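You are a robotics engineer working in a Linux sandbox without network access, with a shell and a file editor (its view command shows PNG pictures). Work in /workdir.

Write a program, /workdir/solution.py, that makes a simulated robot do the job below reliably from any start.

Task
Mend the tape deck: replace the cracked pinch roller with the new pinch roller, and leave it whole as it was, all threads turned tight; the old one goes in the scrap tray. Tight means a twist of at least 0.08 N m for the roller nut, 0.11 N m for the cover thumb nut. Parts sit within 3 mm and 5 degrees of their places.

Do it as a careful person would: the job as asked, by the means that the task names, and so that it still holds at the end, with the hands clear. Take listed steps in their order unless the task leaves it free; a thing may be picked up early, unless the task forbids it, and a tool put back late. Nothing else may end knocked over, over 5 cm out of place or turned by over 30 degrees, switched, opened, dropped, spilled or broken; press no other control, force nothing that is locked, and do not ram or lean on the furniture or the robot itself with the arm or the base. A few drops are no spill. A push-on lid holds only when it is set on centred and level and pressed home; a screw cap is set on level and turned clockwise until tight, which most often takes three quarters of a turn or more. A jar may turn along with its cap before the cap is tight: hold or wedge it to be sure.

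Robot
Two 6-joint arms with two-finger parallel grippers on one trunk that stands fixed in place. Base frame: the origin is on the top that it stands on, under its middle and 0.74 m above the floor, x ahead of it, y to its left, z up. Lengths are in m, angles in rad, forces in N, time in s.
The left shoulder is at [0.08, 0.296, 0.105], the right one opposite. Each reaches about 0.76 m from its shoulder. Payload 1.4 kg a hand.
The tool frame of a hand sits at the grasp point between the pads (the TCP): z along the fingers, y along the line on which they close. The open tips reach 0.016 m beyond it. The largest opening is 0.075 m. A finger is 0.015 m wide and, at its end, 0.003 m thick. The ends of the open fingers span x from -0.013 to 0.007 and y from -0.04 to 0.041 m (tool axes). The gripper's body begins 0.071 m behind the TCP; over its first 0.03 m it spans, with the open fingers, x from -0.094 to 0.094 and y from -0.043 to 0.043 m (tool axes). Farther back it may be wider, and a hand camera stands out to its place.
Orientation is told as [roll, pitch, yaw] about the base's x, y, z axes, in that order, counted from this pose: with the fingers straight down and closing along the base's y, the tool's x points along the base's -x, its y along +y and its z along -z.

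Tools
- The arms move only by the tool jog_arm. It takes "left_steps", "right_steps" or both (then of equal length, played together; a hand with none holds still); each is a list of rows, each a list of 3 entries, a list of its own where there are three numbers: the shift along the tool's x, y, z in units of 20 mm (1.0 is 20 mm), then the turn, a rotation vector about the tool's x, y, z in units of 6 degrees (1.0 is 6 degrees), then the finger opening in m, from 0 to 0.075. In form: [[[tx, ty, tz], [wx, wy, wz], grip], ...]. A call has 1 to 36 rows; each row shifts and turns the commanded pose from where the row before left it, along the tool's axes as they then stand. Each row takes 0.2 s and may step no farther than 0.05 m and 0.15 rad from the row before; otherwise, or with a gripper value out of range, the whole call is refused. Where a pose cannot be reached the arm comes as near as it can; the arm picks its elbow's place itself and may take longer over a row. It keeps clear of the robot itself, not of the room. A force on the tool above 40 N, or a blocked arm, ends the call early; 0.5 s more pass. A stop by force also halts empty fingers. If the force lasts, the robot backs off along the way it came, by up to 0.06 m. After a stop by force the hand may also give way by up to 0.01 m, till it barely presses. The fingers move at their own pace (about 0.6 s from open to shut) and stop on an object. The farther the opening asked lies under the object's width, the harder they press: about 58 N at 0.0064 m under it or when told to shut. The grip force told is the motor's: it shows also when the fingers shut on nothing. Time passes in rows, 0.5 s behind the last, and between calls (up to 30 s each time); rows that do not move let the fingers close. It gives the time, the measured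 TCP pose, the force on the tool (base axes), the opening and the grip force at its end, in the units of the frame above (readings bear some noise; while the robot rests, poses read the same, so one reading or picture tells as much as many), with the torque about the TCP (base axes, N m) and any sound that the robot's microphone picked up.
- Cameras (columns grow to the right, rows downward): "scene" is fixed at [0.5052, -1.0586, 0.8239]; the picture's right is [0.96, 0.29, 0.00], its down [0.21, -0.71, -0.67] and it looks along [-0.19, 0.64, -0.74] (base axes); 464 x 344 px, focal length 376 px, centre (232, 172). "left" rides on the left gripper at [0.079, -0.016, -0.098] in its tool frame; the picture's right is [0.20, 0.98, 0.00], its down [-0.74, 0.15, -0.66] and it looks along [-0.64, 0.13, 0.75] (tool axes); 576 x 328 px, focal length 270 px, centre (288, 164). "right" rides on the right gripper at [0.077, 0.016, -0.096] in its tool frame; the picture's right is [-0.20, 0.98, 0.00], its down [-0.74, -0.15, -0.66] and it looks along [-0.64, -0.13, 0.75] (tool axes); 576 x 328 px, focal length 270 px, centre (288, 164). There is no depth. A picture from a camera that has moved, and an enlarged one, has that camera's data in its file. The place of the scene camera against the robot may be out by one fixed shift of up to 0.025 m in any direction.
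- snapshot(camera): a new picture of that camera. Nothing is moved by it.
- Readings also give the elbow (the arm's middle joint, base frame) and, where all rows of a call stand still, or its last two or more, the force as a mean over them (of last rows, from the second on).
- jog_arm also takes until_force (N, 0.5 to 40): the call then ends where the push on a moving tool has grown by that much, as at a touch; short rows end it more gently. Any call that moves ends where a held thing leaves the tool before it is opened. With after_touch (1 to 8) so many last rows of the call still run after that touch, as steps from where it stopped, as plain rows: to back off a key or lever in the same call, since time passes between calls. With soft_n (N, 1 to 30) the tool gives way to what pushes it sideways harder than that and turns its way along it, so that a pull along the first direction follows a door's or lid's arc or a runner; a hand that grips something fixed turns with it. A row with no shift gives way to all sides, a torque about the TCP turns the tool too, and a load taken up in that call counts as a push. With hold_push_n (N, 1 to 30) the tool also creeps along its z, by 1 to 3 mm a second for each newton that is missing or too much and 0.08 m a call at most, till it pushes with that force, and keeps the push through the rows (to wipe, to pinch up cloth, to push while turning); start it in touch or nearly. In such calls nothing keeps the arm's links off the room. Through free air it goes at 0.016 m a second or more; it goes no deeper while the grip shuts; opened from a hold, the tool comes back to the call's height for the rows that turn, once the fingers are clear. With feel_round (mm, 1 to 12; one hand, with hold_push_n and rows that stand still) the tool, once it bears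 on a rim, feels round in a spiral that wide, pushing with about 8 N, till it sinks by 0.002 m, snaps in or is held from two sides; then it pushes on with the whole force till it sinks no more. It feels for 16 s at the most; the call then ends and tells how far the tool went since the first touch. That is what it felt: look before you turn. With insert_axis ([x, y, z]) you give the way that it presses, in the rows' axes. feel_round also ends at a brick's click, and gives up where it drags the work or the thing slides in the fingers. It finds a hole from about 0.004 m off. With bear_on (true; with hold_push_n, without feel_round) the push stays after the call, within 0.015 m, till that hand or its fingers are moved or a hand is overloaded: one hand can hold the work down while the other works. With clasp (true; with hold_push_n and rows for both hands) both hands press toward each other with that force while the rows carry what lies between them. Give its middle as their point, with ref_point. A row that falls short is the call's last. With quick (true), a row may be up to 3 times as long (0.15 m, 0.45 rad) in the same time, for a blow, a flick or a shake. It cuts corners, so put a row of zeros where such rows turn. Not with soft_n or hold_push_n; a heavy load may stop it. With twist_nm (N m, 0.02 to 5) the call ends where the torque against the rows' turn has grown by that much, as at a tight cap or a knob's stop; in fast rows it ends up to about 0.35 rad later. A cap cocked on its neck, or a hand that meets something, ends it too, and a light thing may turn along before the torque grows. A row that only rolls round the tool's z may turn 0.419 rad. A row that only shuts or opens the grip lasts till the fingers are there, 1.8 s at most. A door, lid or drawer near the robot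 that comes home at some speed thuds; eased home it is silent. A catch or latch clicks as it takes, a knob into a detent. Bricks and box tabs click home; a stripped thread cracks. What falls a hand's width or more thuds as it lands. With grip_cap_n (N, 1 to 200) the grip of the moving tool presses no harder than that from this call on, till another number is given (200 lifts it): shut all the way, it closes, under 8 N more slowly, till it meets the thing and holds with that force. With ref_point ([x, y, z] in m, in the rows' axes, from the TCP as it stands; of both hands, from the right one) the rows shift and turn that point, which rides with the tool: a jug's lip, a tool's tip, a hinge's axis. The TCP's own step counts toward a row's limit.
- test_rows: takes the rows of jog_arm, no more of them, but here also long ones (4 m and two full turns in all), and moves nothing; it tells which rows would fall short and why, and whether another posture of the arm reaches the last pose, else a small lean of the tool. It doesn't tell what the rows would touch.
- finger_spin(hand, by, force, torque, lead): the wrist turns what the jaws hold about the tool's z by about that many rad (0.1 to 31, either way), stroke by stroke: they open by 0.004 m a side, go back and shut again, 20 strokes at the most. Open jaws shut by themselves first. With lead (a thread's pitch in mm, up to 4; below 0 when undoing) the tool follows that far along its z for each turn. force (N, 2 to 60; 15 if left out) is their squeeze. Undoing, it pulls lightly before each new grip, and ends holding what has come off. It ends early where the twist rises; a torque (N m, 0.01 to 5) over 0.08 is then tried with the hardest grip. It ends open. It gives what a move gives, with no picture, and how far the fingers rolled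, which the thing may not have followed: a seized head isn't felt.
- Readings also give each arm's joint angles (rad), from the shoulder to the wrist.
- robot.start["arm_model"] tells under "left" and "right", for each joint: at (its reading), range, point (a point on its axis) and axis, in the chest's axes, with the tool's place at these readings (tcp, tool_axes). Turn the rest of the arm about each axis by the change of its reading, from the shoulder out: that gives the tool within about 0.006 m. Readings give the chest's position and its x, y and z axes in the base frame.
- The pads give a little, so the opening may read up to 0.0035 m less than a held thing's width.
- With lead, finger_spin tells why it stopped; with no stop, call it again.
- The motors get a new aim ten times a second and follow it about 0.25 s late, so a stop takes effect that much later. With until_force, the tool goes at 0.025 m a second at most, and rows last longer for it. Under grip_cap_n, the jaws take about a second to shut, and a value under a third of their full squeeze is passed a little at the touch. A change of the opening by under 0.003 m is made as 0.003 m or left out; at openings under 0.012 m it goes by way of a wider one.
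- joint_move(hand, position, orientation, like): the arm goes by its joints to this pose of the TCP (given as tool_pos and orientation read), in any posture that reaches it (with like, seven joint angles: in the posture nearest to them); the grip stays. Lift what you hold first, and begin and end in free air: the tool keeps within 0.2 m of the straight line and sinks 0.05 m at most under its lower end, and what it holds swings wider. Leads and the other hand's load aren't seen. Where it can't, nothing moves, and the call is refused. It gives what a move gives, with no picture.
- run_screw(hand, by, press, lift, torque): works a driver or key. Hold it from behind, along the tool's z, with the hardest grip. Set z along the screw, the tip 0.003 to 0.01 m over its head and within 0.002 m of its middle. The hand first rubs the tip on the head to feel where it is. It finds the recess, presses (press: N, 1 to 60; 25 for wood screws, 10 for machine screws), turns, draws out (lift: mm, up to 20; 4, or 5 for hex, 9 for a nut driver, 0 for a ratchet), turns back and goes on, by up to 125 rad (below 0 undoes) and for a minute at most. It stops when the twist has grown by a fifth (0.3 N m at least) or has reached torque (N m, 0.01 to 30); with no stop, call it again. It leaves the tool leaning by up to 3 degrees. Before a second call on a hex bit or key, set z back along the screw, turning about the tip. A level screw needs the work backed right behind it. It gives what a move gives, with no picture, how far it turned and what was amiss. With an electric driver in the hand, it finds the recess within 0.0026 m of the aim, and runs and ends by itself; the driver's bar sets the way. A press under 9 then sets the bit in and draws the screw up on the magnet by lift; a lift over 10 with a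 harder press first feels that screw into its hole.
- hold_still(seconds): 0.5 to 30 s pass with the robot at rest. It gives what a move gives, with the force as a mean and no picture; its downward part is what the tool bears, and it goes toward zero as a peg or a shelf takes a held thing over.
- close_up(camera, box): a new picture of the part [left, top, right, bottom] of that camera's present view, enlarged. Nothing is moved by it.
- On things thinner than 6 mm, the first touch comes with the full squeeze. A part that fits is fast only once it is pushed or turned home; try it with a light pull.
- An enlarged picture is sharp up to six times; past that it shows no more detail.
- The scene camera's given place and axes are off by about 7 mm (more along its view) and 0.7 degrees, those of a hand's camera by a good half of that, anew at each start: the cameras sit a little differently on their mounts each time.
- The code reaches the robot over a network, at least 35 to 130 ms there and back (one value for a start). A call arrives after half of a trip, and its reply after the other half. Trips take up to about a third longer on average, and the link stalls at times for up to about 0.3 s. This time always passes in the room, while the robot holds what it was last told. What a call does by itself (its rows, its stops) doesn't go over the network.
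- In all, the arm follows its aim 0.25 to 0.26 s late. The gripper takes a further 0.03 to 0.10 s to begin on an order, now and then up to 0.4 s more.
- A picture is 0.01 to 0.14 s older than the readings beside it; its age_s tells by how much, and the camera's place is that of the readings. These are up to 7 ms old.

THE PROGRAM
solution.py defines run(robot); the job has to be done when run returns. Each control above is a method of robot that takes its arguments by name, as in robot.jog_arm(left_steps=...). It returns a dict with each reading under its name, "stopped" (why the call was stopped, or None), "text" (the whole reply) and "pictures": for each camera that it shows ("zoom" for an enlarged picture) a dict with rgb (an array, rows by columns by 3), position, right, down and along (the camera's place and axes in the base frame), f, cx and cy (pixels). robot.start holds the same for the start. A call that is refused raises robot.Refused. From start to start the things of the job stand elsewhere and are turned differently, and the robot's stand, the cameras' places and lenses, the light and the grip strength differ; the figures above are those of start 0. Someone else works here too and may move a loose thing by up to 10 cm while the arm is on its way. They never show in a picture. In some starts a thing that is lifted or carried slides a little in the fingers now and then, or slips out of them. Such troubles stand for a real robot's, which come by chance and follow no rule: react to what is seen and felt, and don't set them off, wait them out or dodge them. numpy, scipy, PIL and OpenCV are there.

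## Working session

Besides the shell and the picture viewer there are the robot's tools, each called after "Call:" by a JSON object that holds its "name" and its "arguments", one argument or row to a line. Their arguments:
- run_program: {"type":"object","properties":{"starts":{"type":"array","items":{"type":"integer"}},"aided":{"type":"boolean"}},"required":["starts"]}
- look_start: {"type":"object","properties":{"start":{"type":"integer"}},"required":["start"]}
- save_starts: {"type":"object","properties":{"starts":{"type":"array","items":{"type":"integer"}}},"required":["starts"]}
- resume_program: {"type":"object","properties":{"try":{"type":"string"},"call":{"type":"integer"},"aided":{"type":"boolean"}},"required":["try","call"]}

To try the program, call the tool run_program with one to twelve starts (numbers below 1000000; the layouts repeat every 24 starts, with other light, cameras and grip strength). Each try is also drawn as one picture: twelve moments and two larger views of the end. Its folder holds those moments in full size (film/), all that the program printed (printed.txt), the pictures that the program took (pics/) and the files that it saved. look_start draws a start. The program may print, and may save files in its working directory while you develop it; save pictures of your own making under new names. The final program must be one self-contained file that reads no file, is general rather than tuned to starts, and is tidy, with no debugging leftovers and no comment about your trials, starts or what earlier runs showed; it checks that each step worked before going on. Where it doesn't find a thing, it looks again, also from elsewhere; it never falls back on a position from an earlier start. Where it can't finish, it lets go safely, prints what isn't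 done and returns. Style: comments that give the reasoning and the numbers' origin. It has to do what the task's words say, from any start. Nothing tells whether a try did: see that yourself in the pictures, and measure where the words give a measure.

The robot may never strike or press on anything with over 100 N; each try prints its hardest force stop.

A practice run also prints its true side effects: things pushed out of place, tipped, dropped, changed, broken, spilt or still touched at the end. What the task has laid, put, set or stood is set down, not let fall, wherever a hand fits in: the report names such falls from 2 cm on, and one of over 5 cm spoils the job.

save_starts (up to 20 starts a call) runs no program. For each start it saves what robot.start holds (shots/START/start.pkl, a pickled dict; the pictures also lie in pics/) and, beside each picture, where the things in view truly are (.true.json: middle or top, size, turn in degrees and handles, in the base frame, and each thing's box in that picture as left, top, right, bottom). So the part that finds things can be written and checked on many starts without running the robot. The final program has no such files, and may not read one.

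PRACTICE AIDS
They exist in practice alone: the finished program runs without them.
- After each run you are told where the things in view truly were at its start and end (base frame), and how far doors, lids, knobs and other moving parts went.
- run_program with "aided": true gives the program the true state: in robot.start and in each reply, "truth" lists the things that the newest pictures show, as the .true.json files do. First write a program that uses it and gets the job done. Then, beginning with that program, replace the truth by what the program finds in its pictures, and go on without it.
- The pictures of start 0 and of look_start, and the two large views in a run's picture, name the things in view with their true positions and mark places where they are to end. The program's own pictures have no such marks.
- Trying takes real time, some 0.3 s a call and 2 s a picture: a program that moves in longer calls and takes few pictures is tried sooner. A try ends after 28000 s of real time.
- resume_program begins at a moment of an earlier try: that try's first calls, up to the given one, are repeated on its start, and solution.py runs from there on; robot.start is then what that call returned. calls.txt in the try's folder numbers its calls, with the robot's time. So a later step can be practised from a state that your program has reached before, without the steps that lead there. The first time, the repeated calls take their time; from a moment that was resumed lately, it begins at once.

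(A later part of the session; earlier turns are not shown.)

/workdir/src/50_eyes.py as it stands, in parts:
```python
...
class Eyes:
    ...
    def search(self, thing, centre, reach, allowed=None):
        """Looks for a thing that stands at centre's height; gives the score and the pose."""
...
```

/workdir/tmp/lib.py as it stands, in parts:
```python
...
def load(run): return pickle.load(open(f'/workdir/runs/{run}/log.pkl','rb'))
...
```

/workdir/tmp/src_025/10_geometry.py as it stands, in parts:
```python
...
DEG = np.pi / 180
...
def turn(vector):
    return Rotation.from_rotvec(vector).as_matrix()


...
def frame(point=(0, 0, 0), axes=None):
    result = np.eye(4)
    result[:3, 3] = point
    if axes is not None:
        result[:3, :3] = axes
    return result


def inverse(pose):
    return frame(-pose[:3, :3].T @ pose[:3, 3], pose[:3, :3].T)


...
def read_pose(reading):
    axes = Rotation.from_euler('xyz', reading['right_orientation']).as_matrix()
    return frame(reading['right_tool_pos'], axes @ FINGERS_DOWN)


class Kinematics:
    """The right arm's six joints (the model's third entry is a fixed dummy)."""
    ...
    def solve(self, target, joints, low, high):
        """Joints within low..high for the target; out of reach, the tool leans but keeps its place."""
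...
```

```bash
cd /workdir && cat > tmp/t25.py <<'EOF'
exec(open('/workdir/tmp/lib.py').read())
# overshoot of each joint at the end of free moves against the reach
rows=[]
for run in sorted(glob.glob('runs/026_start*')):
    L=load(run[5:]);K=Kinematics(L[0][2]);prev=None
    for i,(n,k,r) in enumerate(L):
        if n!='jog_arm' or r['state'] is None: continue
        rough=np.array(r['right_joint angles'])[K.JOINTS];m=K.solve(read_pose(r),rough,rough-.02,rough+.02)
        if prev is not None and len(k['right_steps'])>=5 and not r['stopped'] and 'short by' not in r['text'] and set(k)<={'right_steps','quick'} and r['right_grip_force']<5 or prev is not None and len(k['right_steps'])>=5 and read_pose(r)[2,3]>.14:
            # last row goes from lead back to goal: joint-space size of that step
            s,w,g=k['right_steps'][-1];P=read_pose(r)@inverse(frame(np.array(s)*.02,turn(np.array(w)*6*DEG)))
            lead=K.solve(P,m,K.low-1,K.high+1)-m
            rows.append((int(run[14:]),i,np.linalg.norm((read_pose(r)[:3,3]-K.points[0])[:2]),*lead,*m))
        prev=m
pickle.dump(np.array(rows),open('tmp/lead.pkl','wb'));print(len(rows))
EOF
echo skip; grep -h "wrench" runs/026_start*/trace.txt | awk '{print $4}' | tr '\n' ' ' | fold -w 200; for d in runs/026_start*; do echo -n "$d: "; awk '/=====/{if(n)printf "[%s] ", s; s="";n=0} /wrench/{s=s" "$4;n++} END{printf "[%s]\n", s}' $d/trace.txt; done
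```

```text
skip
0.34 0.46 0.15 0.16 0.20 0.17 0.06 0.01 0.14 0.31 0.29 0.16 0.18 0.16 0.23 0.26 0.26 0.19 0.08 -0.06 0.11 0.33 0.42 0.11 0.03 0.03 0.13 0.11 0.18 0.24 0.24 0.05 0.10 0.30 0.37 0.33 0.48 0.20 0.19 0.22
 0.30 0.27 0.31 0.51 0.41 0.17 0.24 0.28 0.17 0.20 0.23 0.23 0.29 0.43 0.05 0.04 0.01 0.01 0.05 0.00 0.02 0.04 0.02 0.00 0.02 0.00 0.06 0.02 0.02 0.03 0.00 0.02 0.07 0.05 0.12 0.17 0.17 0.09 0.03 0.08
 0.15 0.25 0.26 0.08 0.17 0.20 0.26 0.28 0.26 0.40 0.10 0.16 0.22 0.11 0.04 0.02 0.05 0.23 0.21 0.14 0.26 0.24 0.29 0.32 0.17 0.18 0.06 -0.02 0.05 0.17 0.24 0.27 0.17 0.30 0.34 0.16 0.08 0.01 0.10 0.2
8 0.38 0.17 0.18 0.18 0.16 0.03 -0.03 0.12 0.20 0.22 0.35 -0.03 0.02 0.18 0.15 0.22 0.23 0.29 0.17 0.13 0.00 0.16 0.35 0.41 0.16 0.12 0.21 0.26 0.06 0.13 0.23 0.19 0.20 0.13 0.12 0.04 0.09 0.24 0.36 0
.44 0.44 0.17 0.24 0.23 0.13 0.14 0.13 0.18 0.23 0.22 0.02 -0.06 0.24 0.24 0.16 0.20 0.18 0.21 0.14 0.06 -0.03 0.09 0.24 0.30 0.16 0.18 0.18 0.09 0.11 0.03 0.06 0.15 0.19 0.27 0.34 runs/026_start33: [ 0.34 0.46] [ 0.15 0.16 0.20 0.17 0.06 0.01 0.14 0.31 0.29] [ 0.16 0.18 0.16 0.23 0.26]
runs/026_start35: [ 0.26 0.19 0.08 -0.06 0.11 0.33 0.42] [ 0.11 0.03 0.03 0.13 0.11 0.18 0.24 0.24] [ 0.05 0.10 0.30 0.37]
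runs/026_start43: [ 0.33 0.48] [ 0.20 0.19 0.22 0.30] [ 0.27 0.31]
runs/026_start44: [ 0.51 0.41] [ 0.17 0.24 0.28] [ 0.17 0.20 0.23 0.23]
runs/026_start45: [ 0.29 0.43] [ 0.05 0.04 0.01 0.01 0.05 0.00 0.02 0.04 0.02 0.00 0.02 0.00 0.06 0.02 0.02 0.03 0.00 0.02 0.07 0.05 0.12 0.17 0.17 0.09 0.03 0.08 0.15 0.25 0.26] [ 0.08 0.17 0.20 0.26 0.28]
runs/026_start47: [ 0.26 0.40] [ 0.10 0.16 0.22 0.11 0.04 0.02 0.05 0.23 0.21] [ 0.14 0.26 0.24]
runs/026_start55: [ 0.29 0.32] [ 0.17 0.18 0.06 -0.02 0.05 0.17 0.24 0.27] [ 0.17 0.30 0.34]
runs/026_start60: [ 0.16 0.08 0.01 0.10 0.28 0.38] [ 0.17 0.18 0.18 0.16 0.03 -0.03 0.12 0.20 0.22 0.35] [ -0.03 0.02 0.18 0.15 0.22 0.23]
runs/026_start61: [ 0.29 0.17 0.13 0.00 0.16 0.35 0.41] [ 0.16 0.12 0.21 0.26] [ 0.06 0.13 0.23 0.19 0.20 0.13 0.12 0.04 0.09 0.24 0.36]
runs/026_start66: [ 0.44 0.44] [ 0.17 0.24 0.23] [ 0.13 0.14 0.13 0.18 0.23 0.22]
runs/026_start70: [ 0.02 -0.06 0.24 0.24] [ 0.16 0.20 0.18 0.21 0.14 0.06 -0.03 0.09 0.24 0.30] [ 0.16 0.18 0.18 0.09 0.11 0.03 0.06 0.15 0.19 0.27 0.34]
```

```bash
cd /workdir && cat > tmp/t26.py <<'EOF'
import re,glob,sys,ast
for d in sorted(glob.glob(f'runs/{sys.argv[1]}_start*')):
    txt=open(d+'/trace.txt').read()
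    print(d)
    for part in txt.split('=====')[1:]:
        if 'screw on' not in part[:20]: continue
        name=part.split('\n')[0][12:]
        seq=[]
        for l in part.split('\n'):
            m=re.search(r"\[\(.*\)\]",l)
            t=re.search(r'turned ([\d.-]+)',l)
            if t: seq.append('t'+t[1])
            if m:
                items=ast.literal_eval(m[0])
                w=re.search(r'wrench (\S+)',l)
                pick=[i for i in items if i[1][2]>0.09]
                pick=sorted(pick,key=lambda i:i[1][0]);
                if pick:
                    i=pick[-1] if 'right' in name else pick[0]
                    seq.append(('w%s:'%w[1] if w else '')+'%d'%i[2])
        print('  ',name[:12],' '.join(seq[:2]),'...',' '.join(s for s in seq[-22:]))
EOF
python3 tmp/t26.py 026 | cut -c1-260; cat tmp/t10.py
```

```text
runs/026_start33
    the roller  t0.69 67 ... t0.69 67 t1.39 177 t2.08 -75 t2.77 33 t3.46 142 t4.16 -110 t4.85 -2 t5.54 106 t5.96 -44 w0.34:-44 w0.46:-44
    the left th t0.71 94 ... -59 t2.84 44 t3.55 148 t4.26 -105 t4.97 3 t5.68 111 t6.06 -18 w0.15:-21 w0.16:-25 w0.20:-26 w0.17:-26 w0.06:-27 w0.01:-27 w0.14:-27 w0.31:-28 w0.29:-30
    the right t t0.68 -99 ... -99 t1.35 20 t2.03 138 t2.70 -107 t3.38 10 t4.06 128 t4.73 -114 t5.41 0 t6.08 140 w0.16:136 w0.18:132 w0.16:129 w0.23:125 w0.26:123
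runs/026_start35
    the roller  t0.69 79 ... -171 t2.08 -61 t2.77 50 t3.46 161 t4.15 -86 t4.85 31 t5.54 142 t6.04 -31 w0.26:-31 w0.19:-31 w0.08:-31 w-0.06:-31 w0.11:-31 w0.33:-31 w0.42:-31
    the left th t0.72 95 ... t2.15 -65 t2.87 39 t3.59 147 t4.30 -107 t5.02 3 t5.74 112 t6.12 -15 w0.11:-15 w0.03:-16 w0.03:-16 w0.13:-16 w0.11:-19 w0.18:-22 w0.24:-25 w0.24:-27
    the right t t0.68 18 ... t1.37 139 t2.05 -109 t2.73 4 t3.41 120 t4.09 -122 t4.78 -5 t5.46 106 t6.14 -114 t6.57 -167 w0.05:-167 w0.10:-167 w0.30:-167 w0.37:-167
runs/026_start43
    the roller  t0.69 69 ... t0.69 69 t1.39 178 t2.08 -74 t2.77 35 t3.46 143 t4.16 -109 t4.85 -2 t5.54 106 t5.98 -45 w0.33:-45 w0.48:-45
    the left th t0.72 -136 ... t0.72 -136 t1.43 -33 t2.15 76 t2.87 -177 t3.58 -70 t4.30 38 t5.02 147 t5.73 -105 t6.14 115 w0.20:111 w0.19:108 w0.22:105 w0.30:102
    the right t t0.68 101 ... t0.68 101 t1.37 -147 t2.05 -36 t2.74 80 t3.42 -165 t4.10 -45 t4.78 68 t5.47 178 t6.15 -46 t6.16 -46 w0.27:-47 w0.31:-47
runs/026_start44
    the roller  t0.69 72 ... t0.69 72 t1.38 -180 t2.08 -71 t2.77 37 t3.46 145 t4.15 -107 t4.84 1 t5.53 109 t5.97 -41 w0.51:-41 w0.41:-41
    the left th t0.71 90 ... t0.71 90 t1.42 -166 t2.13 -62 t2.84 43 t3.55 151 t4.25 -102 t4.96 7 t5.67 115 t6.07 -22 w0.17:-26 w0.24:-29 w0.28:-32
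    the right t t0.68 1 ... t0.68 1 t1.37 113 t2.05 -133 t2.73 -17 t3.41 104 t4.10 -145 t4.78 -32 t5.46 84 t6.07 -121 w0.17:-123 w0.20:-126 w0.23:-129 w0.23:-132
runs/026_start45
    the roller  t0.69 70 ... t0.69 70 t1.38 180 t2.08 -71 t2.77 37 t3.46 145 t4.15 -107 t4.84 2 t5.53 113 t5.98 -46 w0.29:-46 w0.43:-46
    the left th t0.71 87 ... w0.04:45 w0.02:39 w0.00:34 w0.02:28 w0.00:23 w0.06:17 w0.02:12 w0.02:6 w0.03:1 w0.00:-5 w0.02:-10 w0.07:-15 w0.05:-20 w0.12:-24 w0.17:-28 w0.17:-28 w0.09:-29 w0.03:-29 w0.08:-29 w0.15:-30 w0.25:-33 w0.26:-36
    the right t t0.68 -70 ... 46 t2.03 164 t2.70 -74 t3.38 40 t4.05 157 t4.73 -85 t5.41 34 t6.08 170 t6.11 164 w0.08:164 w0.17:162 w0.20:159 w0.26:156 w0.28:153
runs/026_start47
    the roller  t0.68 35 ... t0.68 35 t1.37 145 t2.05 -103 t2.74 11 t3.42 125 t4.11 -120 t4.79 -6 t5.47 106 t6.01 -78 w0.26:-78 w0.40:-78
    the left th t0.70 95 ... -49 t2.80 59 t3.50 167 t4.21 -85 t4.91 23 t5.61 131 t6.08 -18 w0.10:-22 w0.16:-26 w0.22:-28 w0.11:-28 w0.04:-28 w0.02:-28 w0.05:-28 w0.23:-28 w0.21:-31
    the right t t0.68 4 ... t0.68 4 t1.35 120 t2.03 -121 t2.70 -3 t3.38 111 t4.06 -133 t4.73 -13 t5.41 104 t6.04 -116 w0.14:-120 w0.26:-124 w0.24:-127
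runs/026_start55
    the roller  t0.69 39 ... t0.69 39 t1.38 149 t2.07 -101 t2.76 10 t3.46 122 t4.15 -125 t4.84 -10 t5.53 103 t6.04 -73 w0.29:-73 w0.32:-73
    the left th t0.72 95 ... t2.15 -65 t2.87 39 t3.59 148 t4.31 -107 t5.02 0 t5.74 105 t6.12 -18 w0.17:-22 w0.18:-22 w0.06:-23 w-0.02:-23 w0.05:-23 w0.17:-23 w0.24:-26 w0.27:-29
    the right t t0.68 9 ... t0.68 9 t1.37 125 t2.05 -120 t2.73 -5 t3.42 107 t4.10 -139 t4.78 -26 t5.47 90 t6.06 -116 w0.17:-119 w0.30:-123 w0.34:-125
runs/026_start60
    the roller  t0.68 17 ... t1.37 133 t2.05 -107 t2.74 3 t3.42 115 t4.10 -131 t4.79 -16 t5.47 101 t6.03 -97 w0.16:-98 w0.08:-98 w0.01:-98 w0.10:-98 w0.28:-98 w0.38:-98
    the left th t0.70 23 ... t2.80 -15 t3.50 92 t4.20 -161 t4.90 -55 t5.60 50 t6.01 -91 w0.17:-95 w0.18:-97 w0.18:-98 w0.16:-98 w0.03:-98 w-0.03:-98 w0.12:-98 w0.20:-99 w0.22:-102 w0.35:-104
    the right t t0.68 34 ... t1.37 145 t2.05 -102 t2.73 11 t3.41 128 t4.09 -112 t4.78 1 t5.46 110 t6.10 -92 w-0.03:-92 w0.02:-92 w0.18:-94 w0.15:-97 w0.22:-100 w0.23:-102
runs/026_start61
    the roller  t0.68 48 ... 162 t2.05 -82 t2.74 35 t3.42 147 t4.11 -101 t4.79 12 t5.47 126 t6.05 -66 w0.29:-66 w0.17:-66 w0.13:-66 w0.00:-66 w0.16:-66 w0.35:-66 w0.41:-66
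    the left th t0.71 88 ... t0.71 88 t1.42 -168 t2.13 -63 t2.84 43 t3.55 151 t4.25 -101 t4.96 7 t5.67 114 t6.08 -24 w0.16:-28 w0.12:-31 w0.21:-35 w0.26:-37
    the right t t0.68 15 ... 7 t3.38 123 t4.06 -117 t4.73 0 t5.41 116 t6.08 -106 w0.06:-110 w0.13:-114 w0.23:-117 w0.19:-120 w0.20:-121 w0.13:-121 w0.12:-121 w0.04:-121 w0.09:-121 w0.24:-122 w0.36:-124
runs/026_start66
    the roller  t0.68 39 ... t0.68 39 t1.37 149 t2.05 -98 t2.73 16 t3.42 132 t4.10 -110 t4.79 2 t5.47 114 t6.07 -75 w0.44:-76 w0.44:-76
    the left th t0.70 91 ... t0.70 91 t1.40 -162 t2.10 -56 t2.80 50 t3.50 155 t4.20 -97 t4.90 10 t5.60 118 t6.00 -24 w0.17:-28 w0.24:-31 w0.23:-34
    the right t t0.67 -108 ... t1.35 8 t2.02 126 t2.70 -112 t3.38 1 t4.05 117 t4.73 -124 t5.41 -3 t6.03 128 w0.13:128 w0.14:126 w0.13:122 w0.18:119 w0.23:116 w0.22:114
runs/026_start70
    the roller  t0.69 91 ... t0.69 91 t1.38 -155 t2.07 -36 t2.76 73 t3.46 -177 t4.15 -70 t4.84 37 t5.53 145 t5.99 -21 w0.02:-21 w-0.06:-21 w0.24:-21 w0.24:-21
    the left th t0.71 86 ... t2.84 43 t3.54 151 t4.25 -100 t4.96 6 t5.67 116 t6.07 -22 w0.16:-26 w0.20:-29 w0.18:-31 w0.21:-32 w0.14:-32 w0.06:-32 w-0.03:-32 w0.09:-32 w0.24:-32 w0.30:-35
    the right t t0.68 -22 ... -29 t3.38 90 t4.05 -144 t4.73 -29 t5.40 88 t6.08 -142 w0.16:-146 w0.18:-150 w0.18:-151 w0.09:-152 w0.11:-152 w0.03:-152 w0.06:-152 w0.15:-152 w0.19:-155 w0.27:-157 w0.34:-159
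exec(open('/workdir/tmp/lib.py').read())
run=sys.argv[1];key=sys.argv[2]
L=load(run);last=None;tot=0
for i,(n,k,r) in enumerate(L):
    if 'truth' in r:
        for t in r['truth']:
            if key in t['name'] and 'centre' in t:
                cur=(tuple(t['centre']),t['yaw'],t['tilt'])
                if cur!=last: print(i,n,cur,'M',r.get('right_moment'),'w',r.get('right_width'),{a:b for a,b in t.items() if a not in('name','centre','yaw','tilt','box','size')} if last is None else '')
                last=cur
```

```bash
cd /workdir && grep -h '!!' runs/02[356]_start*/trace.txt | sed 's/^\[[0-9]* [0-9]*s\] *//' | sed 's/[0-9.]\+/N/g' | cut -c1-170 | sort | uniq -c | sort -rn | head -20; grep -n -B12 -A22 LOST runs/025_start26/trace.txt | grep -v '^[0-9]*-  ' | cut -c1-200 | head -60
```

```text
     98 !! jog_arm {'stopped': 'stopped in row N (right hand): the torque grew by the amount asked; the commanded pose is now the measured one'}
     12 !! jog_arm {'right hand out of reach, approached as far as the arm can': "row N (row N: the arm would meet the robot's body; short by N m and N rad)"}
      8 !! jog_arm {'stopped': 'stopped in row N (right hand): the held thing left the tool; the commanded pose is now the measured one'}
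      8 !! jog_arm {'stopped': 'stopped in row N (right hand): the force on the tool passed its limit at N N (the readings are from after the stop); the commanded pose is now the
      8 !! jog_arm {'hardest press of base, trunk or arm so far': 'N N'}
      6 !! jog_arm {'right hand out of reach, approached as far as the arm can': 'row N (row N: joint N at its end (N is at the shoulder); short by N m and N rad)'}
      1 !! jog_arm {'stopped': 'stopped in row N (right hand): the arm was blocked; the commanded pose is now the measured one'}
      1 !! jog_arm {'stopped': 'stopped in row N (right hand): the arm was blocked; the commanded pose is now the measured one', 'the right upper arm leant on something, up to N 
      1 !! jog_arm {'right hand out of reach, approached as far as the arm can': "row N (row N: the arm can't take that pose from this posture; short by N m and N rad)"}
      1 !! jog_arm {'heard': 'thud', 'hardest press of base, trunk or arm so far': 'N N'}
173-[254 503s]   look 0.87 123 [-0.4 -0.   1. ] [ 0.4 -0.3 -0. ]
174-[254 503s]   tray 1.86 [298.5 -12.4  14. ] 174
175-[257 507s]   look 0.96 214 [-0.   0.3  0.4] [ 0.2 -0.1  0.1]
176-[257 507s]   search cracked roller 0.68 [20.8 -3.9 86.5]
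177-[258 507s]   fit cracked roller 0.86 103/120 [20.1 -3.3 73.4] d [-0.8  0.6 -0.1] [-0.  0.  0.]
178-[260 510s]   look 0.92 143 [-0.1  0.7  0.1] [-0.1 -0.1  0. ]
179-[261 511s]     pulse [-0.4 -0.8  0.5 -0.1] [0.  3.  2.9 0. ] [-0.6  3.3  3.2 -0.2] [1.22, 1.55, 1.56, 1.5]
180-[261 511s] at cracked roller err [-0.  -0.1 -0.1] yaw 90.1 tilt [-0.4  0.1] F -0.8 0.7 0.0 M 0.0 -0.02 -0.02 w 46.7 0.0
181-[263 512s]   look 0.93 143 [-0.3  0.1 -0.2] [-0.   0.1  0. ]
182-[264 512s]   fit cracked roller 0.79 76/120 [19.8 -3.2 73.4] d [-0.1  0.1 -0. ] [-0.  0. -0.]
183-[264 512s] holds p [19.9 -3.2 91.2] yaw 90.1 tilt [-0.3  0.1] F 0.3 0.3 -0.5 M -0.03 0.02 0.04 w 31.0 24.8 held [-0.1  0.1 17.8]
184-[265 516s]    !! jog_arm {'stopped': 'stopped in row 12 (right hand): the held thing left the tool; the commanded pose is now the measured one'}
185:[265 516s] LOST   self.move(self.holding_at((*here[:2, 3], height), heading(here)), slack=1, pace=pace, dither=0.7)
192-<run_path>.Lost: the cracked roller is lost
193-
194-[265 516s] HUNT cracked roller
195-[269 521s]   look 0.95 257 [0.1 0.2 0.1] [-0.   0.1  0.3]
196-[270 521s]   fit cracked roller 0.87 104/120 [19.6 -3.5 72.9] d [-0.2  0.4 -0.6] [-0. -0.  0.]
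197-[270 521s]   fit cracked roller 0.88 105/120 [19.6 -3.6 73.1] d [-0.2  0.3 -9.3] [-0. -0.  0.]
198-[270 521s]   fit cracked roller 0.19 23/120 [19.6 -3.9 94. ] d [-0.2 -0.   2.9] [ 0. -0.  0.]
199-[270 521s]   fit cracked roller 0.12 15/120 [19.5 -3.8 99.9] d [-0.3  0.1 -0.1] [-0. -0. -0.]
200-[273 524s]   look 0.97 217 [-0.2  0.1  0.1] [ 0.1 -0.1 -0.1]
201-[273 524s]   search cracked roller 0.68 [19.6 -3.6 86.1]
202-[274 524s]   fit cracked roller 0.88 106/120 [19.5 -3.5 73.1] d [-0.1  0.  -0. ] [0. 0. 0.]
203-[276 526s]   look 0.93 148 [0.1 0.2 0.4] [-0.1  0.  -0. ]
204-[277 528s]     pulse [-0.6 -0.1 -1.6  0.1] [ 6.6  2.1 -0.   0. ] [-0.4  2.6  2.3 -0.3] [1.39, 1.53, 1.56, 1.5]
205-[278 528s]     pulse [-0.3  0.5 -1.8  0.1] [ 7.  -0.  -3.6  0. ] [ 9.   0.7 -7.6 -0.4] [1.34, 1.53, 1.41, 1.5]
206-[279 530s]     pulse [ 0.6 -0.4  0.6  0.1] [ 0.  -0.   3.9  0. ] [-0.6 -0.5  2.3  0.1] [1.34, 1.53, 1.47, 1.5]
207-[279 530s] at cracked roller err [-0.3  0.1 -0.4] yaw 89.9 tilt [0.  0.4] F 0.1 -0.5 -0.2 M 0.04 0.01 0.01 w 46.9 0.0
208-[281 531s]   look 0.92 140 [ 0.1 -0.  -0.6] [ 0.1  0.  -0. ]
209-[282 531s]   fit cracked roller 0.76 72/120 [19.5 -3.4 73.1] d [-0.1  0.1  0. ] [-0.  0.  0.]
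210-[282 531s] holds p [19.7 -3.3 90.1] yaw 89.9 tilt [-0.   0.3] F 0.2 -1.0 0.2 M 0.02 -0.02 0.0 w 30.6 24.2 held [ 0.1  0.1 17. ]
211-[283 535s] slid p [ 20.7  -3.4 126.6] yaw 89.9 tilt [ 0.3 -0.3] F -0.7 0.7 -0.7 M -0.01 -0.02 -0.01 w 30.6 25.1 [1.1 0.  1.5]
212-[284 535s] chose room 10 lean 0 roll 110
213-[286 540s] MISS err [5.9 0.5 6.7] yaw 121.3 tilt [  2.9 -14.8] F -2.2 0.8 -1.1 M -0.06 -0.06 -0.05 w 30.6 24.7
214-[288 542s]   tray 1.26 [295.5  -0.4  14. ] 174
215-[289 546s] MISS err [ 1.7 -0.7  7.7] yaw 120.1 tilt [ 0.2 -0.5] F -1.7 2.1 -0.7 M 0.01 -0.02 -0.05 w 30.6 24.2
216-[289 546s] in tray err [ 1.7 -0.7  2.7] yaw 120.1 tilt [ 0.2 -0.5] F -1.7 2.1 -0.7 M 0.01 -0.02 -0.05 w 30.6 24.2
217-[291 548s] MISS err [ 8.2  1.5 14.4] yaw 120.6 tilt [ 1.2 -5.4] F -0.4 0.2 1.3 M 0.0 -0.02 -0.03 w 46.5 0.0
218:[291 548s] LOST Traceback (most recent call last):
227-<run_path>.Blocked: the hand is blocked
228-
229-[291 548s] HUNT cracked roller
230-[293 551s] MISS err [ 0.4 -1.3 14.7] yaw 121.0 tilt [  2.8 -15.3] F -3.8 2.2 -1.5 M 0.01 0.01 -0.02 w 46.5 0.0
231:[293 551s] LOST ~~~~~~^^^^^^
240-<run_path>.Blocked: the hand is blocked
241-
242-[293 551s] HUNT cracked roller
243-[296 554s]   look 0.88 95 [ 0.6 -1.7 -0.8] [-0.5  0.4 -0.1]
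244-[296 554s]   search cracked roller 0.49 [134.3 -49.7  13. ]
245-[296 554s]   search cracked roller 0.21 [152.3  53.3  81.5]
246-[296 554s]   search cracked roller 0.00 [122.3 112.3  86.5]
247-[296 554s]   search cracked roller 0.00 [ -4.7  49.3 122.1]
248-[299 558s]   look 0.89 104 [-0.6  1.3 -1.3] [ 0.6 -0.1  0.1]
249-[299 558s]   search cracked roller 0.32 [181.8  85.2  13. ]
250-[299 558s]   search cracked roller 0.25 [146.8 -40.8  81.5]
251-[299 558s]   search cracked roller 0.20 [105.8 108.2  86.5]
252-[299 558s]   search cracked roller 0.00 [-13.2  48.2 122.1]
253-[302 562s]   look 0.88 123 [-0.1 -0.7  1.5] [-0.1 -0.3  0. ]
--
```

```bash
cd /workdir && cat > tmp/t27.py <<'EOF'
import re,glob,sys
# changes of the held pose between pictures: slides in the fingers
for d in sorted(glob.glob('runs/02[356]_start*')):
    for l in open(d+'/trace.txt'):
        m=re.search(r'fit ([a-z ]+) ([\d.]+) \d+/\d+ \[([^\]]*)\] d \[([^\]]*)\] \[([^\]]*)\]',l)
        if m:
            p,dd,a=([float(x) for x in m[k].split()] for k in (3,4,5))
            if abs(p[0])<8 and abs(p[1])<8 and 5<p[2]<35 and (max(map(abs,dd))>0.8 or max(map(abs,a))>1.5): print(d[5:],l.strip()[:130])
EOF
python3 tmp/t27.py | head -60
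```

```text
023_start0 [80 177s]   fit left thumb nut 0.87 55/78 [-1.1 -0.3 19.1] d [ 0.8  1.5 -0. ] [-0. -0. -0.]
023_start0 [80 177s]   fit left thumb nut 0.83 54/78 [-1.7 -0.5 19.7] d [0.1 1.2 0.6] [ 0.1 -0.9  0. ]
023_start0 [143 323s]   fit right thumb nut 0.65 40/78 [ 0.5 -0.1 18.5] d [1.3 0.7 0. ] [0. 0. 0.]
023_start0 [225 496s]   fit roller nut 0.96 65/83 [ 1.4 -0.1 19. ] d [1.  1.8 0. ] [-0.  0.  0.]
023_start0 [225 496s]   fit roller nut 0.96 66/83 [ 0.5 -0.3 20.1] d [0.1 1.6 1.1] [ 0.1 -0.6  0. ]
023_start0 [587 1003s]   fit right thumb nut 0.89 56/78 [-1.8  0.3 19.1] d [-0.  -3.1  0. ] [-0.   0.  -0.1]
023_start1 [136 326s]   fit right thumb nut 0.70 42/78 [ 0.7 -0.  17.8] d [0.4 1.1 0. ] [-0.  0.  0.]
023_start1 [136 326s]   fit right thumb nut 0.70 43/78 [ 0.1 -0.3 18.6] d [-0.2  0.8  0.9] [ 0.   0.3 -0. ]
023_start11 [80 182s]   fit left thumb nut 0.97 60/78 [ 0.1 -0.3 18.5] d [ 0.1  1.2 -0. ] [-0. -0. -0.]
023_start11 [80 182s]   fit left thumb nut 0.95 60/78 [-0.1 -0.4 18.6] d [-0.1  1.1  0.1] [ 0.1 -0.4  0. ]
023_start14 [74 174s]   fit left thumb nut 0.78 47/78 [-0.9 -0.4 18.7] d [-0.3  1.2 -0. ] [-0. -0. -0.]
023_start14 [74 174s]   fit left thumb nut 0.84 51/78 [-1.5 -0.6 19.2] d [-0.9  0.9  0.5] [ 0.  -0.9  0. ]
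023_start14 [133 312s]   fit right thumb nut 0.95 60/78 [ 0.7 -0.2 16.8] d [ 0.5  1.5 -0. ] [ 0. -0. -0.]
023_start14 [133 312s]   fit right thumb nut 0.91 60/78 [-0.1 -0.5 17.7] d [-0.2  1.2  0.8] [ 0.1 -0.8  0. ]
023_start14 [213 489s]   fit roller nut 0.93 63/83 [-0.5 -0.3 18.7] d [0.4 1.  0. ] [-0. -0. -0.]
023_start14 [213 489s]   fit roller nut 0.91 63/83 [-1.3 -0.4 19.6] d [-0.4  0.8  0.9] [ 0.1 -0.6  0. ]
023_start15 [78 174s]   fit left thumb nut 0.46 30/78 [ 1.1 -0.5 20. ] d [1.9 0.2 3.1] [ 0.  -0.2  0. ]
023_start15 [133 307s]   fit right thumb nut 0.97 59/78 [-0.6 -0.2 17. ] d [ 0.2  0.9 -0. ] [ 0. -0. -0.]
023_start15 [217 482s]   fit roller nut 0.87 58/83 [ 0.3 -0.1 17.4] d [1.8 1.1 0. ] [-0.  0.  0.]
023_start15 [217 482s]   fit roller nut 0.90 63/83 [-0.8 -0.4 18.8] d [0.7 0.8 1.5] [ 0.  -0.3  0. ]
023_start15 [351 620s]   fit roller nut 0.86 56/83 [ 0.  -0.1 18.5] d [0.3 0.  0.1] [-0.  -2.2 -0. ]
023_start19 [73 174s]   fit left thumb nut 0.85 53/78 [ 0.9 -0.1 18.2] d [1.2 0.2 0. ] [-0.  0. -0.]
023_start19 [73 174s]   fit left thumb nut 0.85 53/78 [ 0.9 -0.1 18.3] d [1.2 0.1 0.1] [0. 0. 0.]
023_start19 [141 329s]   fit right thumb nut 0.84 51/78 [ 2.4 -0.2 18.3] d [2.9 0.4 0. ] [-0.  0.  0.]
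023_start19 [141 329s]   fit right thumb nut 0.87 55/78 [ 1.4 -0.3 19.5] d [1.9 0.3 1.2] [ 0.  -0.3  0. ]
023_start19 [217 498s]   fit roller nut 0.97 63/83 [ 0.5 -0.1 18.5] d [1.3 0.4 0. ] [-0.  0.  0.]
023_start2 [73 176s]   fit left thumb nut 0.90 53/78 [ 0.6 -0.3 18.8] d [ 0.9  0.2 -0. ] [-0. -0. -0.]
023_start2 [73 176s]   fit left thumb nut 0.93 55/78 [ 0.7 -0.3 18.6] d [ 0.9  0.2 -0.2] [-0.  -0.4 -0. ]
023_start2 [138 325s]   fit right thumb nut 0.60 37/78 [ 0.7 -0.1 16.5] d [1.  1.1 0. ] [0. 0. 0.]
023_start2 [138 325s]   fit right thumb nut 0.57 37/78 [ 0.1 -0.3 17.2] d [0.4 0.9 0.7] [ 0.1 -0.4  0. ]
023_start2 [214 493s]   fit roller nut 0.93 64/83 [ 0.5 -0.2 17.2] d [ 0.7  1.2 -0. ] [-0. -0. -0.]
023_start2 [214 493s]   fit roller nut 0.93 66/83 [-0.2 -0.3 17.9] d [0.  1.  0.7] [ 0.1 -0.9  0. ]
023_start20 [79 181s]   fit left thumb nut 0.90 53/78 [ 1.7 -0.  16.7] d [ 1.2  0.1 -0. ] [ 0. -0.  0.]
023_start20 [79 181s]   fit left thumb nut 0.92 54/78 [ 1.5 -0.  16.8] d [1.  0.1 0. ] [ 0.  -0.7  0. ]
023_start20 [149 342s]   fit right thumb nut 0.89 56/78 [ 1.7 -0.1 18.1] d [2.3 0.7 0. ] [-0.  0.  0.]
023_start20 [149 342s]   fit right thumb nut 0.87 55/78 [ 0.7 -0.3 19.1] d [1.3 0.5 1.1] [ 0.  -0.8  0. ]
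023_start20 [232 521s]   fit roller nut 0.88 58/83 [ 1.4 -0.2 17.7] d [2.3 0.9 0. ] [-0.  0.  0.]
023_start20 [232 521s]   fit roller nut 0.93 62/83 [ 0.6 -0.3 18.9] d [1.5 0.8 1.2] [0. 0. 0.]
023_start3 [134 319s]   fit right thumb nut 0.89 56/78 [ 0.6 -0.1 17.4] d [1.1 1.2 0. ] [-0. -0. -0.]
023_start3 [134 319s]   fit right thumb nut 0.86 57/78 [-0.4 -0.5 18.4] d [0.1 0.8 1. ] [ 0. -1.  0.]
023_start3 [208 487s]   fit roller nut 0.94 64/83 [ 1.6 -0.1 17.1] d [1.2 1.5 0. ] [-0.  0.  0.]
023_start3 [208 487s]   fit roller nut 0.97 69/83 [ 0.4 -0.4 18.5] d [0.  1.2 1.5] [ 0.1 -0.5  0. ]
023_start5 [146 326s]   fit right thumb nut 0.84 51/78 [ 0.7 -0.  18. ] d [1.4 0.9 0. ] [-0. -0. -0.]
023_start5 [224 494s]   fit roller nut 0.98 65/83 [-0.9  0.  17.4] d [0.4 1.1 0. ] [0. 0. 0.]
023_start5 [224 494s]   fit roller nut 0.95 63/83 [-1.3 -0.1 17.9] d [0.  1.  0.5] [ 0.1 -0.2  0. ]
025_start24 [79 172s]   fit left thumb nut 0.97 56/78 [ 2.  -0.  16.9] d [1.3 1.4 0. ] [-0.  0.  0.]
025_start24 [79 172s]   fit left thumb nut 0.95 57/78 [ 1.  -0.3 18.2] d [0.2 1.1 1.3] [ 0.1 -0.6  0. ]
025_start24 [348 631s]   fit spacer 0.83 49/79 [ 0.3 -0.1 18.4] d [ 1.2 -0.1 -0. ] [ 0. -0. -0.]
025_start24 [348 631s]   fit spacer 1.00 59/79 [ 0.4  0.  18.1] d [ 1.3  0.  -0.3] [ 0.  -4.1  0. ]
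025_start24 [389 665s]   fit roller nut 0.89 58/83 [ 0.9  0.3 17.4] d [1.1 0.2 0. ] [-0.  0. -0.]
025_start26 [74 158s]   fit left thumb nut 0.87 52/78 [ 1.1 -0.3 18. ] d [ 1.7  0.7 -0. ] [-0.  -0.  -0.1]
025_start26 [74 158s]   fit left thumb nut 0.87 53/78 [ 0.5 -0.4 18.4] d [1.  0.5 0.4] [ 0.  -1.3  0. ]
025_start26 [134 292s]   fit right thumb nut 0.85 51/78 [-1.  -0.1 18.3] d [ 0.6  1.4 -0. ] [-0. -0. -0.]
025_start26 [134 292s]   fit right thumb nut 0.84 52/78 [-1.5 -0.4 18.8] d [0.1 1.2 0.5] [ 0.1 -0.9  0. ]
025_start26 [217 467s]   fit roller nut 0.90 60/83 [ 0.6 -0.  17. ] d [1.2 1.7 0. ] [-0.  0.  0.]
025_start26 [217 467s]   fit roller nut 0.91 63/83 [-0.4 -0.2 18.2] d [0.2 1.5 1.2] [ 0.1 -0.7  0. ]
025_start30 [168 343s]   fit right thumb nut 0.90 55/78 [ 1.1 -0.  17.6] d [1.2 1.3 0. ] [-0. -0. -0.]
025_start30 [168 343s]   fit right thumb nut 0.88 56/78 [ 0.2 -0.4 18.6] d [0.2 1.  1.1] [ 0.1 -0.6  0. ]
025_start30 [258 526s]   fit roller nut 0.77 50/83 [-0.5 -0.3 18.1] d [1. 1. 0.] [-0.  0.  0.]
025_start30 [258 526s]   fit roller nut 0.77 51/83 [-1.4 -0.6 19.4] d [0.1 0.8 1.3] [ 0.  -0.3  0. ]
```

```bash
cd /workdir && grep -n "held thing left\|thud" runs/02[356]_start*/trace.txt | cut -c1-130; python3 - <<'EOF'
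exec(open('/workdir/tmp/lib.py').read())
L=load('025_start26')
n,k,r=L[265];print(len(k['right_steps']),r['text'][:900]);print(r['state'][0][:3,3]*1e3)
EOF
cat runs/025_start26/printed.txt; grep -n "^26[3-6]" runs/025_start26/calls.txt
```

```text
runs/025_start26/trace.txt:184:[265 516s]    !! jog_arm {'stopped': 'stopped in row 12 (right hand): the held thing left the tool;
runs/025_start33/trace.txt:44:[70 151s]    !! jog_arm {'stopped': 'stopped in row 7 (right hand): the held thing left the tool; th
runs/025_start33/trace.txt:335:[304 568s]    !! jog_arm {'heard': 'thud', 'hardest press of base, trunk or arm so far': '110 N'}
runs/025_start58/trace.txt:636:[810 1535s]    !! jog_arm {'stopped': 'stopped in row 15 (right hand): the held thing left the tool
runs/025_start58/trace.txt:643:[823 1574s]    !! jog_arm {'stopped': 'stopped in row 20 (right hand): the held thing left the tool
runs/025_start58/trace.txt:650:[836 1612s]    !! jog_arm {'stopped': 'stopped in row 16 (right hand): the held thing left the tool
runs/025_start58/trace.txt:679:[892 1781s]    !! jog_arm {'stopped': 'stopped in row 17 (right hand): the held thing left the tool
runs/025_start58/trace.txt:685:[901 1803s]    !! jog_arm {'stopped': 'stopped in row 17 (right hand): the held thing left the tool
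runs/025_start58/trace.txt:690:[909 1824s]    !! jog_arm {'stopped': 'stopped in row 18 (right hand): the held thing left the tool
16 time: 515.6
left_tool_pos: [0.2983, 0.2424, 0.1389]
left_orientation: [-0.009, 0.009, -0.007]
left_ft_force: [0.2, 0.0, -0.3]
left_moment: [-0.01, -0.03, 0.01]
left_width: 0.075
left_grip_force: 0.1
left_joint angles: [0.197, 0.066, 0.0, 1.703, 1.379, 1.56, 0.19]
left_elbow: [0.0968, 0.2932, 0.368]
right_tool_pos: [0.3051, -0.4021, 0.1221]
right_orientation: [-0.005, -0.056, 0.74]
right_ft_force: [0.6, 0.6, -1.0]
right_moment: [0.02, -0.01, -0.02]
right_width: 0.0061
right_grip_force: 0.0
right_joint angles: [-0.283, 0.024, 0.0, 1.805, 1.279, 1.525, -1.021]
right_elbow: [0.0851, -0.307, 0.369]
right joints allow a turn about the tool's z of: [3.316, -1.047]
chest position: [-0.0, -0.0, 0.1051]
chest axes: [[1.0, 0.0, 0.0], [0.0, 1.0, 0.0], [0.0, 0.0, 1.0]]
stopped in row 12 (right hand): the held thing left the tool; the commanded pose is now the measured one
[19.92 -3.24 91.18]
263:263 512.2 s snapshot
264:264 512.3 s close_up
265:265 515.6 s jog_arm
266:266 517.2 s jog_arm
```

```bash
cd /workdir && sed -n 34,75p runs/025_start33/trace.txt | grep -v "^ " | cut -c1-170; python3 tmp/t10.py 025_start33 "thumb" | awk '$1>=60 && $1<=90' | cut -c1-120 | head -30; python3 - <<'EOF'
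exec(open('/workdir/tmp/lib.py').read())
L=load('025_start33')
for i in (68,69,70,71):
    n,k,r=L[i];print(i,n,len(k.get('right_steps',[])),{a:b for a,b in k.items() if a!='right_steps'},r['right_width'],r['right_grip_force'],r['right_tool_pos'])
EOF
```

```text
[52 116s]     pulse [ 1.3  0.6  1.9 -0.3] [-12.1  -7.3  -0.    0. ] [-19.8  -7.5   2.2   0.7] [0.8, 1.29, 1.7, 1.5]
[54 122s] turned 5.42 err [-1.2  1.1  0.2] yaw 161.6 tilt [-0.9  0.3] F 0.3 0.3 1.4 M -0.03 0.05 0.02 w 21.2 22.5
[56 128s] back err [ 0.2  0.4 -1.9] yaw -96.3 tilt [0.3 0.4] F -0.5 0.5 -0.7 M -0.01 0.02 0.05 w 37.2 0.0
[57 129s]     pulse [-0.2 -0.4  1.9 -0.1] [-13.7  -0.    0.    0. ] [-9.8 -0.2 -2.2 -3.7] [0.93, 1.29, 1.7, 1.5]
[59 136s] turned 6.13 err [-0.   0.3 -0.9] yaw 161.6 tilt [-0.1  0.2] F 0.7 0.6 0.1 M 0.03 0.0 0.03 w 21.3 25.0
[61 142s] back err [-0.  -1.  -1.5] yaw -96.2 tilt [-0.   0.2] F -0.2 -0.3 1.0 M -0.03 -0.02 0.03 w 37.3 0.0
[62 143s]     pulse [ 0.   1.   1.5 -0.2] [-8.5 -0.  -5.7 -0. ] [-7.3  0.3 -4.4  0.5] [0.97, 1.29, 1.75, 1.5]
[64 146s] pull 8.6 err [-0.5 -1.2  8.6] yaw -96.3 tilt [ 1.5 -3. ] F 0.1 -0.4 0.5 M -0.02 0.0 0.02 w 21.6 21.2
[65 147s] slid p [-70.7  -2.  144.9] yaw -96.4 tilt [-0.2  0.6] F 1.1 -0.5 -0.3 M 0.03 -0.01 0.05 w 21.5 21.1 [-1.6 -1.5 -1.7]
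[68 147s] chose room 10 lean 0 roll 30
[70 151s]    !! jog_arm {'stopped': 'stopped in row 7 (right hand): the held thing left the tool; the commanded pose is now the measured one'}
[70 151s] LOST .travel(self.holding_at(point + [0, 0, 0.012], yaw))
<run_path>.Lost: the left thumb nut is lost

[70 151s] HUNT left thumb nut
[73 157s]   look 0.97 273 [-0.2 -0.5  0.2] [ 0.1  0.  -0.2]
[74 157s]   fit left thumb nut 0.23 18/78 [-69.9   0.5 110.8] d [-0.2  0.1  0.8] [-0. -0. -0.]
[74 157s]   fit left thumb nut 0.31 24/78 [-69.4   0.4 111.1] d [ 0.3  0.  -2.5] [-0.  0.  0.]
[74 157s]   fit left thumb nut 0.13 10/78 [-69.2   0.4 117.8] d [0.5 0.  0.5] [-0.  0.  0.]
[74 157s]   fit left thumb nut 0.21 16/78 [-69.9   0.5 123.8] d [-0.2  0.1  2.8] [-0. -0. -0.]
[77 159s]   look 0.88 219 [0.6 0.  0.2] [-0.  -0.1  0.1]
[77 159s]   search left thumb nut 0.13 [  54. -184.   13.]
[77 159s]   search left thumb nut 0.44 [108.   11.   81.5]
[77 159s]   search left thumb nut 0.24 [-98.  107.   86.5]
[77 159s]   search left thumb nut 0.43 [ 47.  -1. 123.]
[80 162s]   look 0.97 186 [-0.5 -0.2  0.5] [-0.   0.1 -0.1]
[80 162s]   search left thumb nut 0.60 [-269.5  191.    13. ]
[80 162s]   search left thumb nut 0.32 [110.5  21.   81.5]
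[80 162s]   search left thumb nut 0.27 [ 60.5 115.   86.5]
[80 162s]   search left thumb nut 0.37 [ 51.5  -7.  123. ]
[81 162s]   fit left thumb nut 0.17 13/78 [-270.   191.6    0.1] d [-0.5  0.6  0.1] [-0. -0. -0.]
[84 167s]   look 0.90 107 [ 0.2 -0.2  0.7] [-0.4  0.1 -0. ]
[84 167s]   search left thumb nut 0.32 [  45.  -182.2   13. ]
60 jog_arm ((0.249, -0.331, 0.121), -25.0, 0) M [0.02, -0.04, 0.0] w 0.0373 
60 jog_arm ((0.348, -0.43, 0.117), 76.0, 0) M [0.02, -0.04, 0.0] w 0.0373 
61 jog_arm ((0.249, -0.331, 0.121), -25.0, 0) M [-0.03, -0.02, 0.03] w 0.0373 
61 jog_arm ((0.348, -0.43, 0.117), 76.0, 0) M [-0.03, -0.02, 0.03] w 0.0373 
62 jog_arm ((0.249, -0.331, 0.121), -25.0, 0) M [-0.01, 0.03, 0.03] w 0.0373 
62 jog_arm ((0.348, -0.43, 0.117), 76.0, 0) M [-0.01, 0.03, 0.03] w 0.0373 
63 jog_arm ((0.249, -0.331, 0.121), -27.0, 0) M [0.01, -0.03, 0.04] w 0.0216 
63 jog_arm ((0.348, -0.43, 0.117), 76.0, 0) M [0.01, -0.03, 0.04] w 0.0216 
64 jog_arm ((0.248, -0.33, 0.13), -27.0, 3) M [-0.02, 0.0, 0.02] w 0.0216 
64 jog_arm ((0.348, -0.43, 0.117), 76.0, 0) M [-0.02, 0.0, 0.02] w 0.0216 
65 jog_arm ((0.246, -0.331, 0.133), -27.0, 1) M [0.03, -0.01, 0.05] w 0.0215 
65 jog_arm ((0.348, -0.43, 0.117), 76.0, 0) M [0.03, -0.01, 0.05] w 0.0215 
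66 test_rows ((0.247, -0.331, 0.133), -27.0, 1) M None w None 
66 test_rows ((0.348, -0.43, 0.117), 76.0, 0) M None w None 
67 test_rows ((0.246, -0.331, 0.133), -27.0, 1) M None w None 
67 test_rows ((0.348, -0.43, 0.117), 76.0, 0) M None w None 
68 test_rows ((0.246, -0.331, 0.133), -27.0, 1) M None w None 
68 test_rows ((0.348, -0.43, 0.117), 76.0, 0) M None w None 
69 jog_arm ((0.248, -0.331, 0.143), -27.0, 0) M [-0.02, 0.02, 0.01] w 0.0215 
69 jog_arm ((0.348, -0.43, 0.117), 76.0, 0) M [-0.02, 0.02, 0.01] w 0.0215 
70 jog_arm ((0.26, -0.322, 0.116), 14.0, 1) M [0.02, 0.06, -0.04] w 0.0 
70 jog_arm ((0.348, -0.43, 0.117), 76.0, 0) M [0.02, 0.06, -0.04] w 0.0 
71 jog_arm ((0.26, -0.322, 0.116), 14.0, 1) M [0.01, -0.02, 0.02] w 0.0 
71 jog_arm ((0.348, -0.43, 0.117), 76.0, 0) M [0.01, -0.02, 0.02] w 0.0 
72 jog_arm ((0.26, -0.322, 0.116), 14.0, 1) M [0.02, 0.02, 0.01] w 0.0371 
72 jog_arm ((0.348, -0.43, 0.117), 76.0, 0) M [0.02, 0.02, 0.01] w 0.0371 
73 snapshot ((0.26, -0.322, 0.116), 14.0, 1) M None w None 
73 snapshot ((0.348, -0.43, 0.117), 76.0, 0) M None w None 
74 close_up ((0.26, -0.322, 0.116), 14.0, 1) M None w None 
74 close_up ((0.348, -0.43, 0.117), 76.0, 0) M None w None Traceback (most recent call last):
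  File "<stdin>", line 4, in <module>
KeyError: 'right_width'
```

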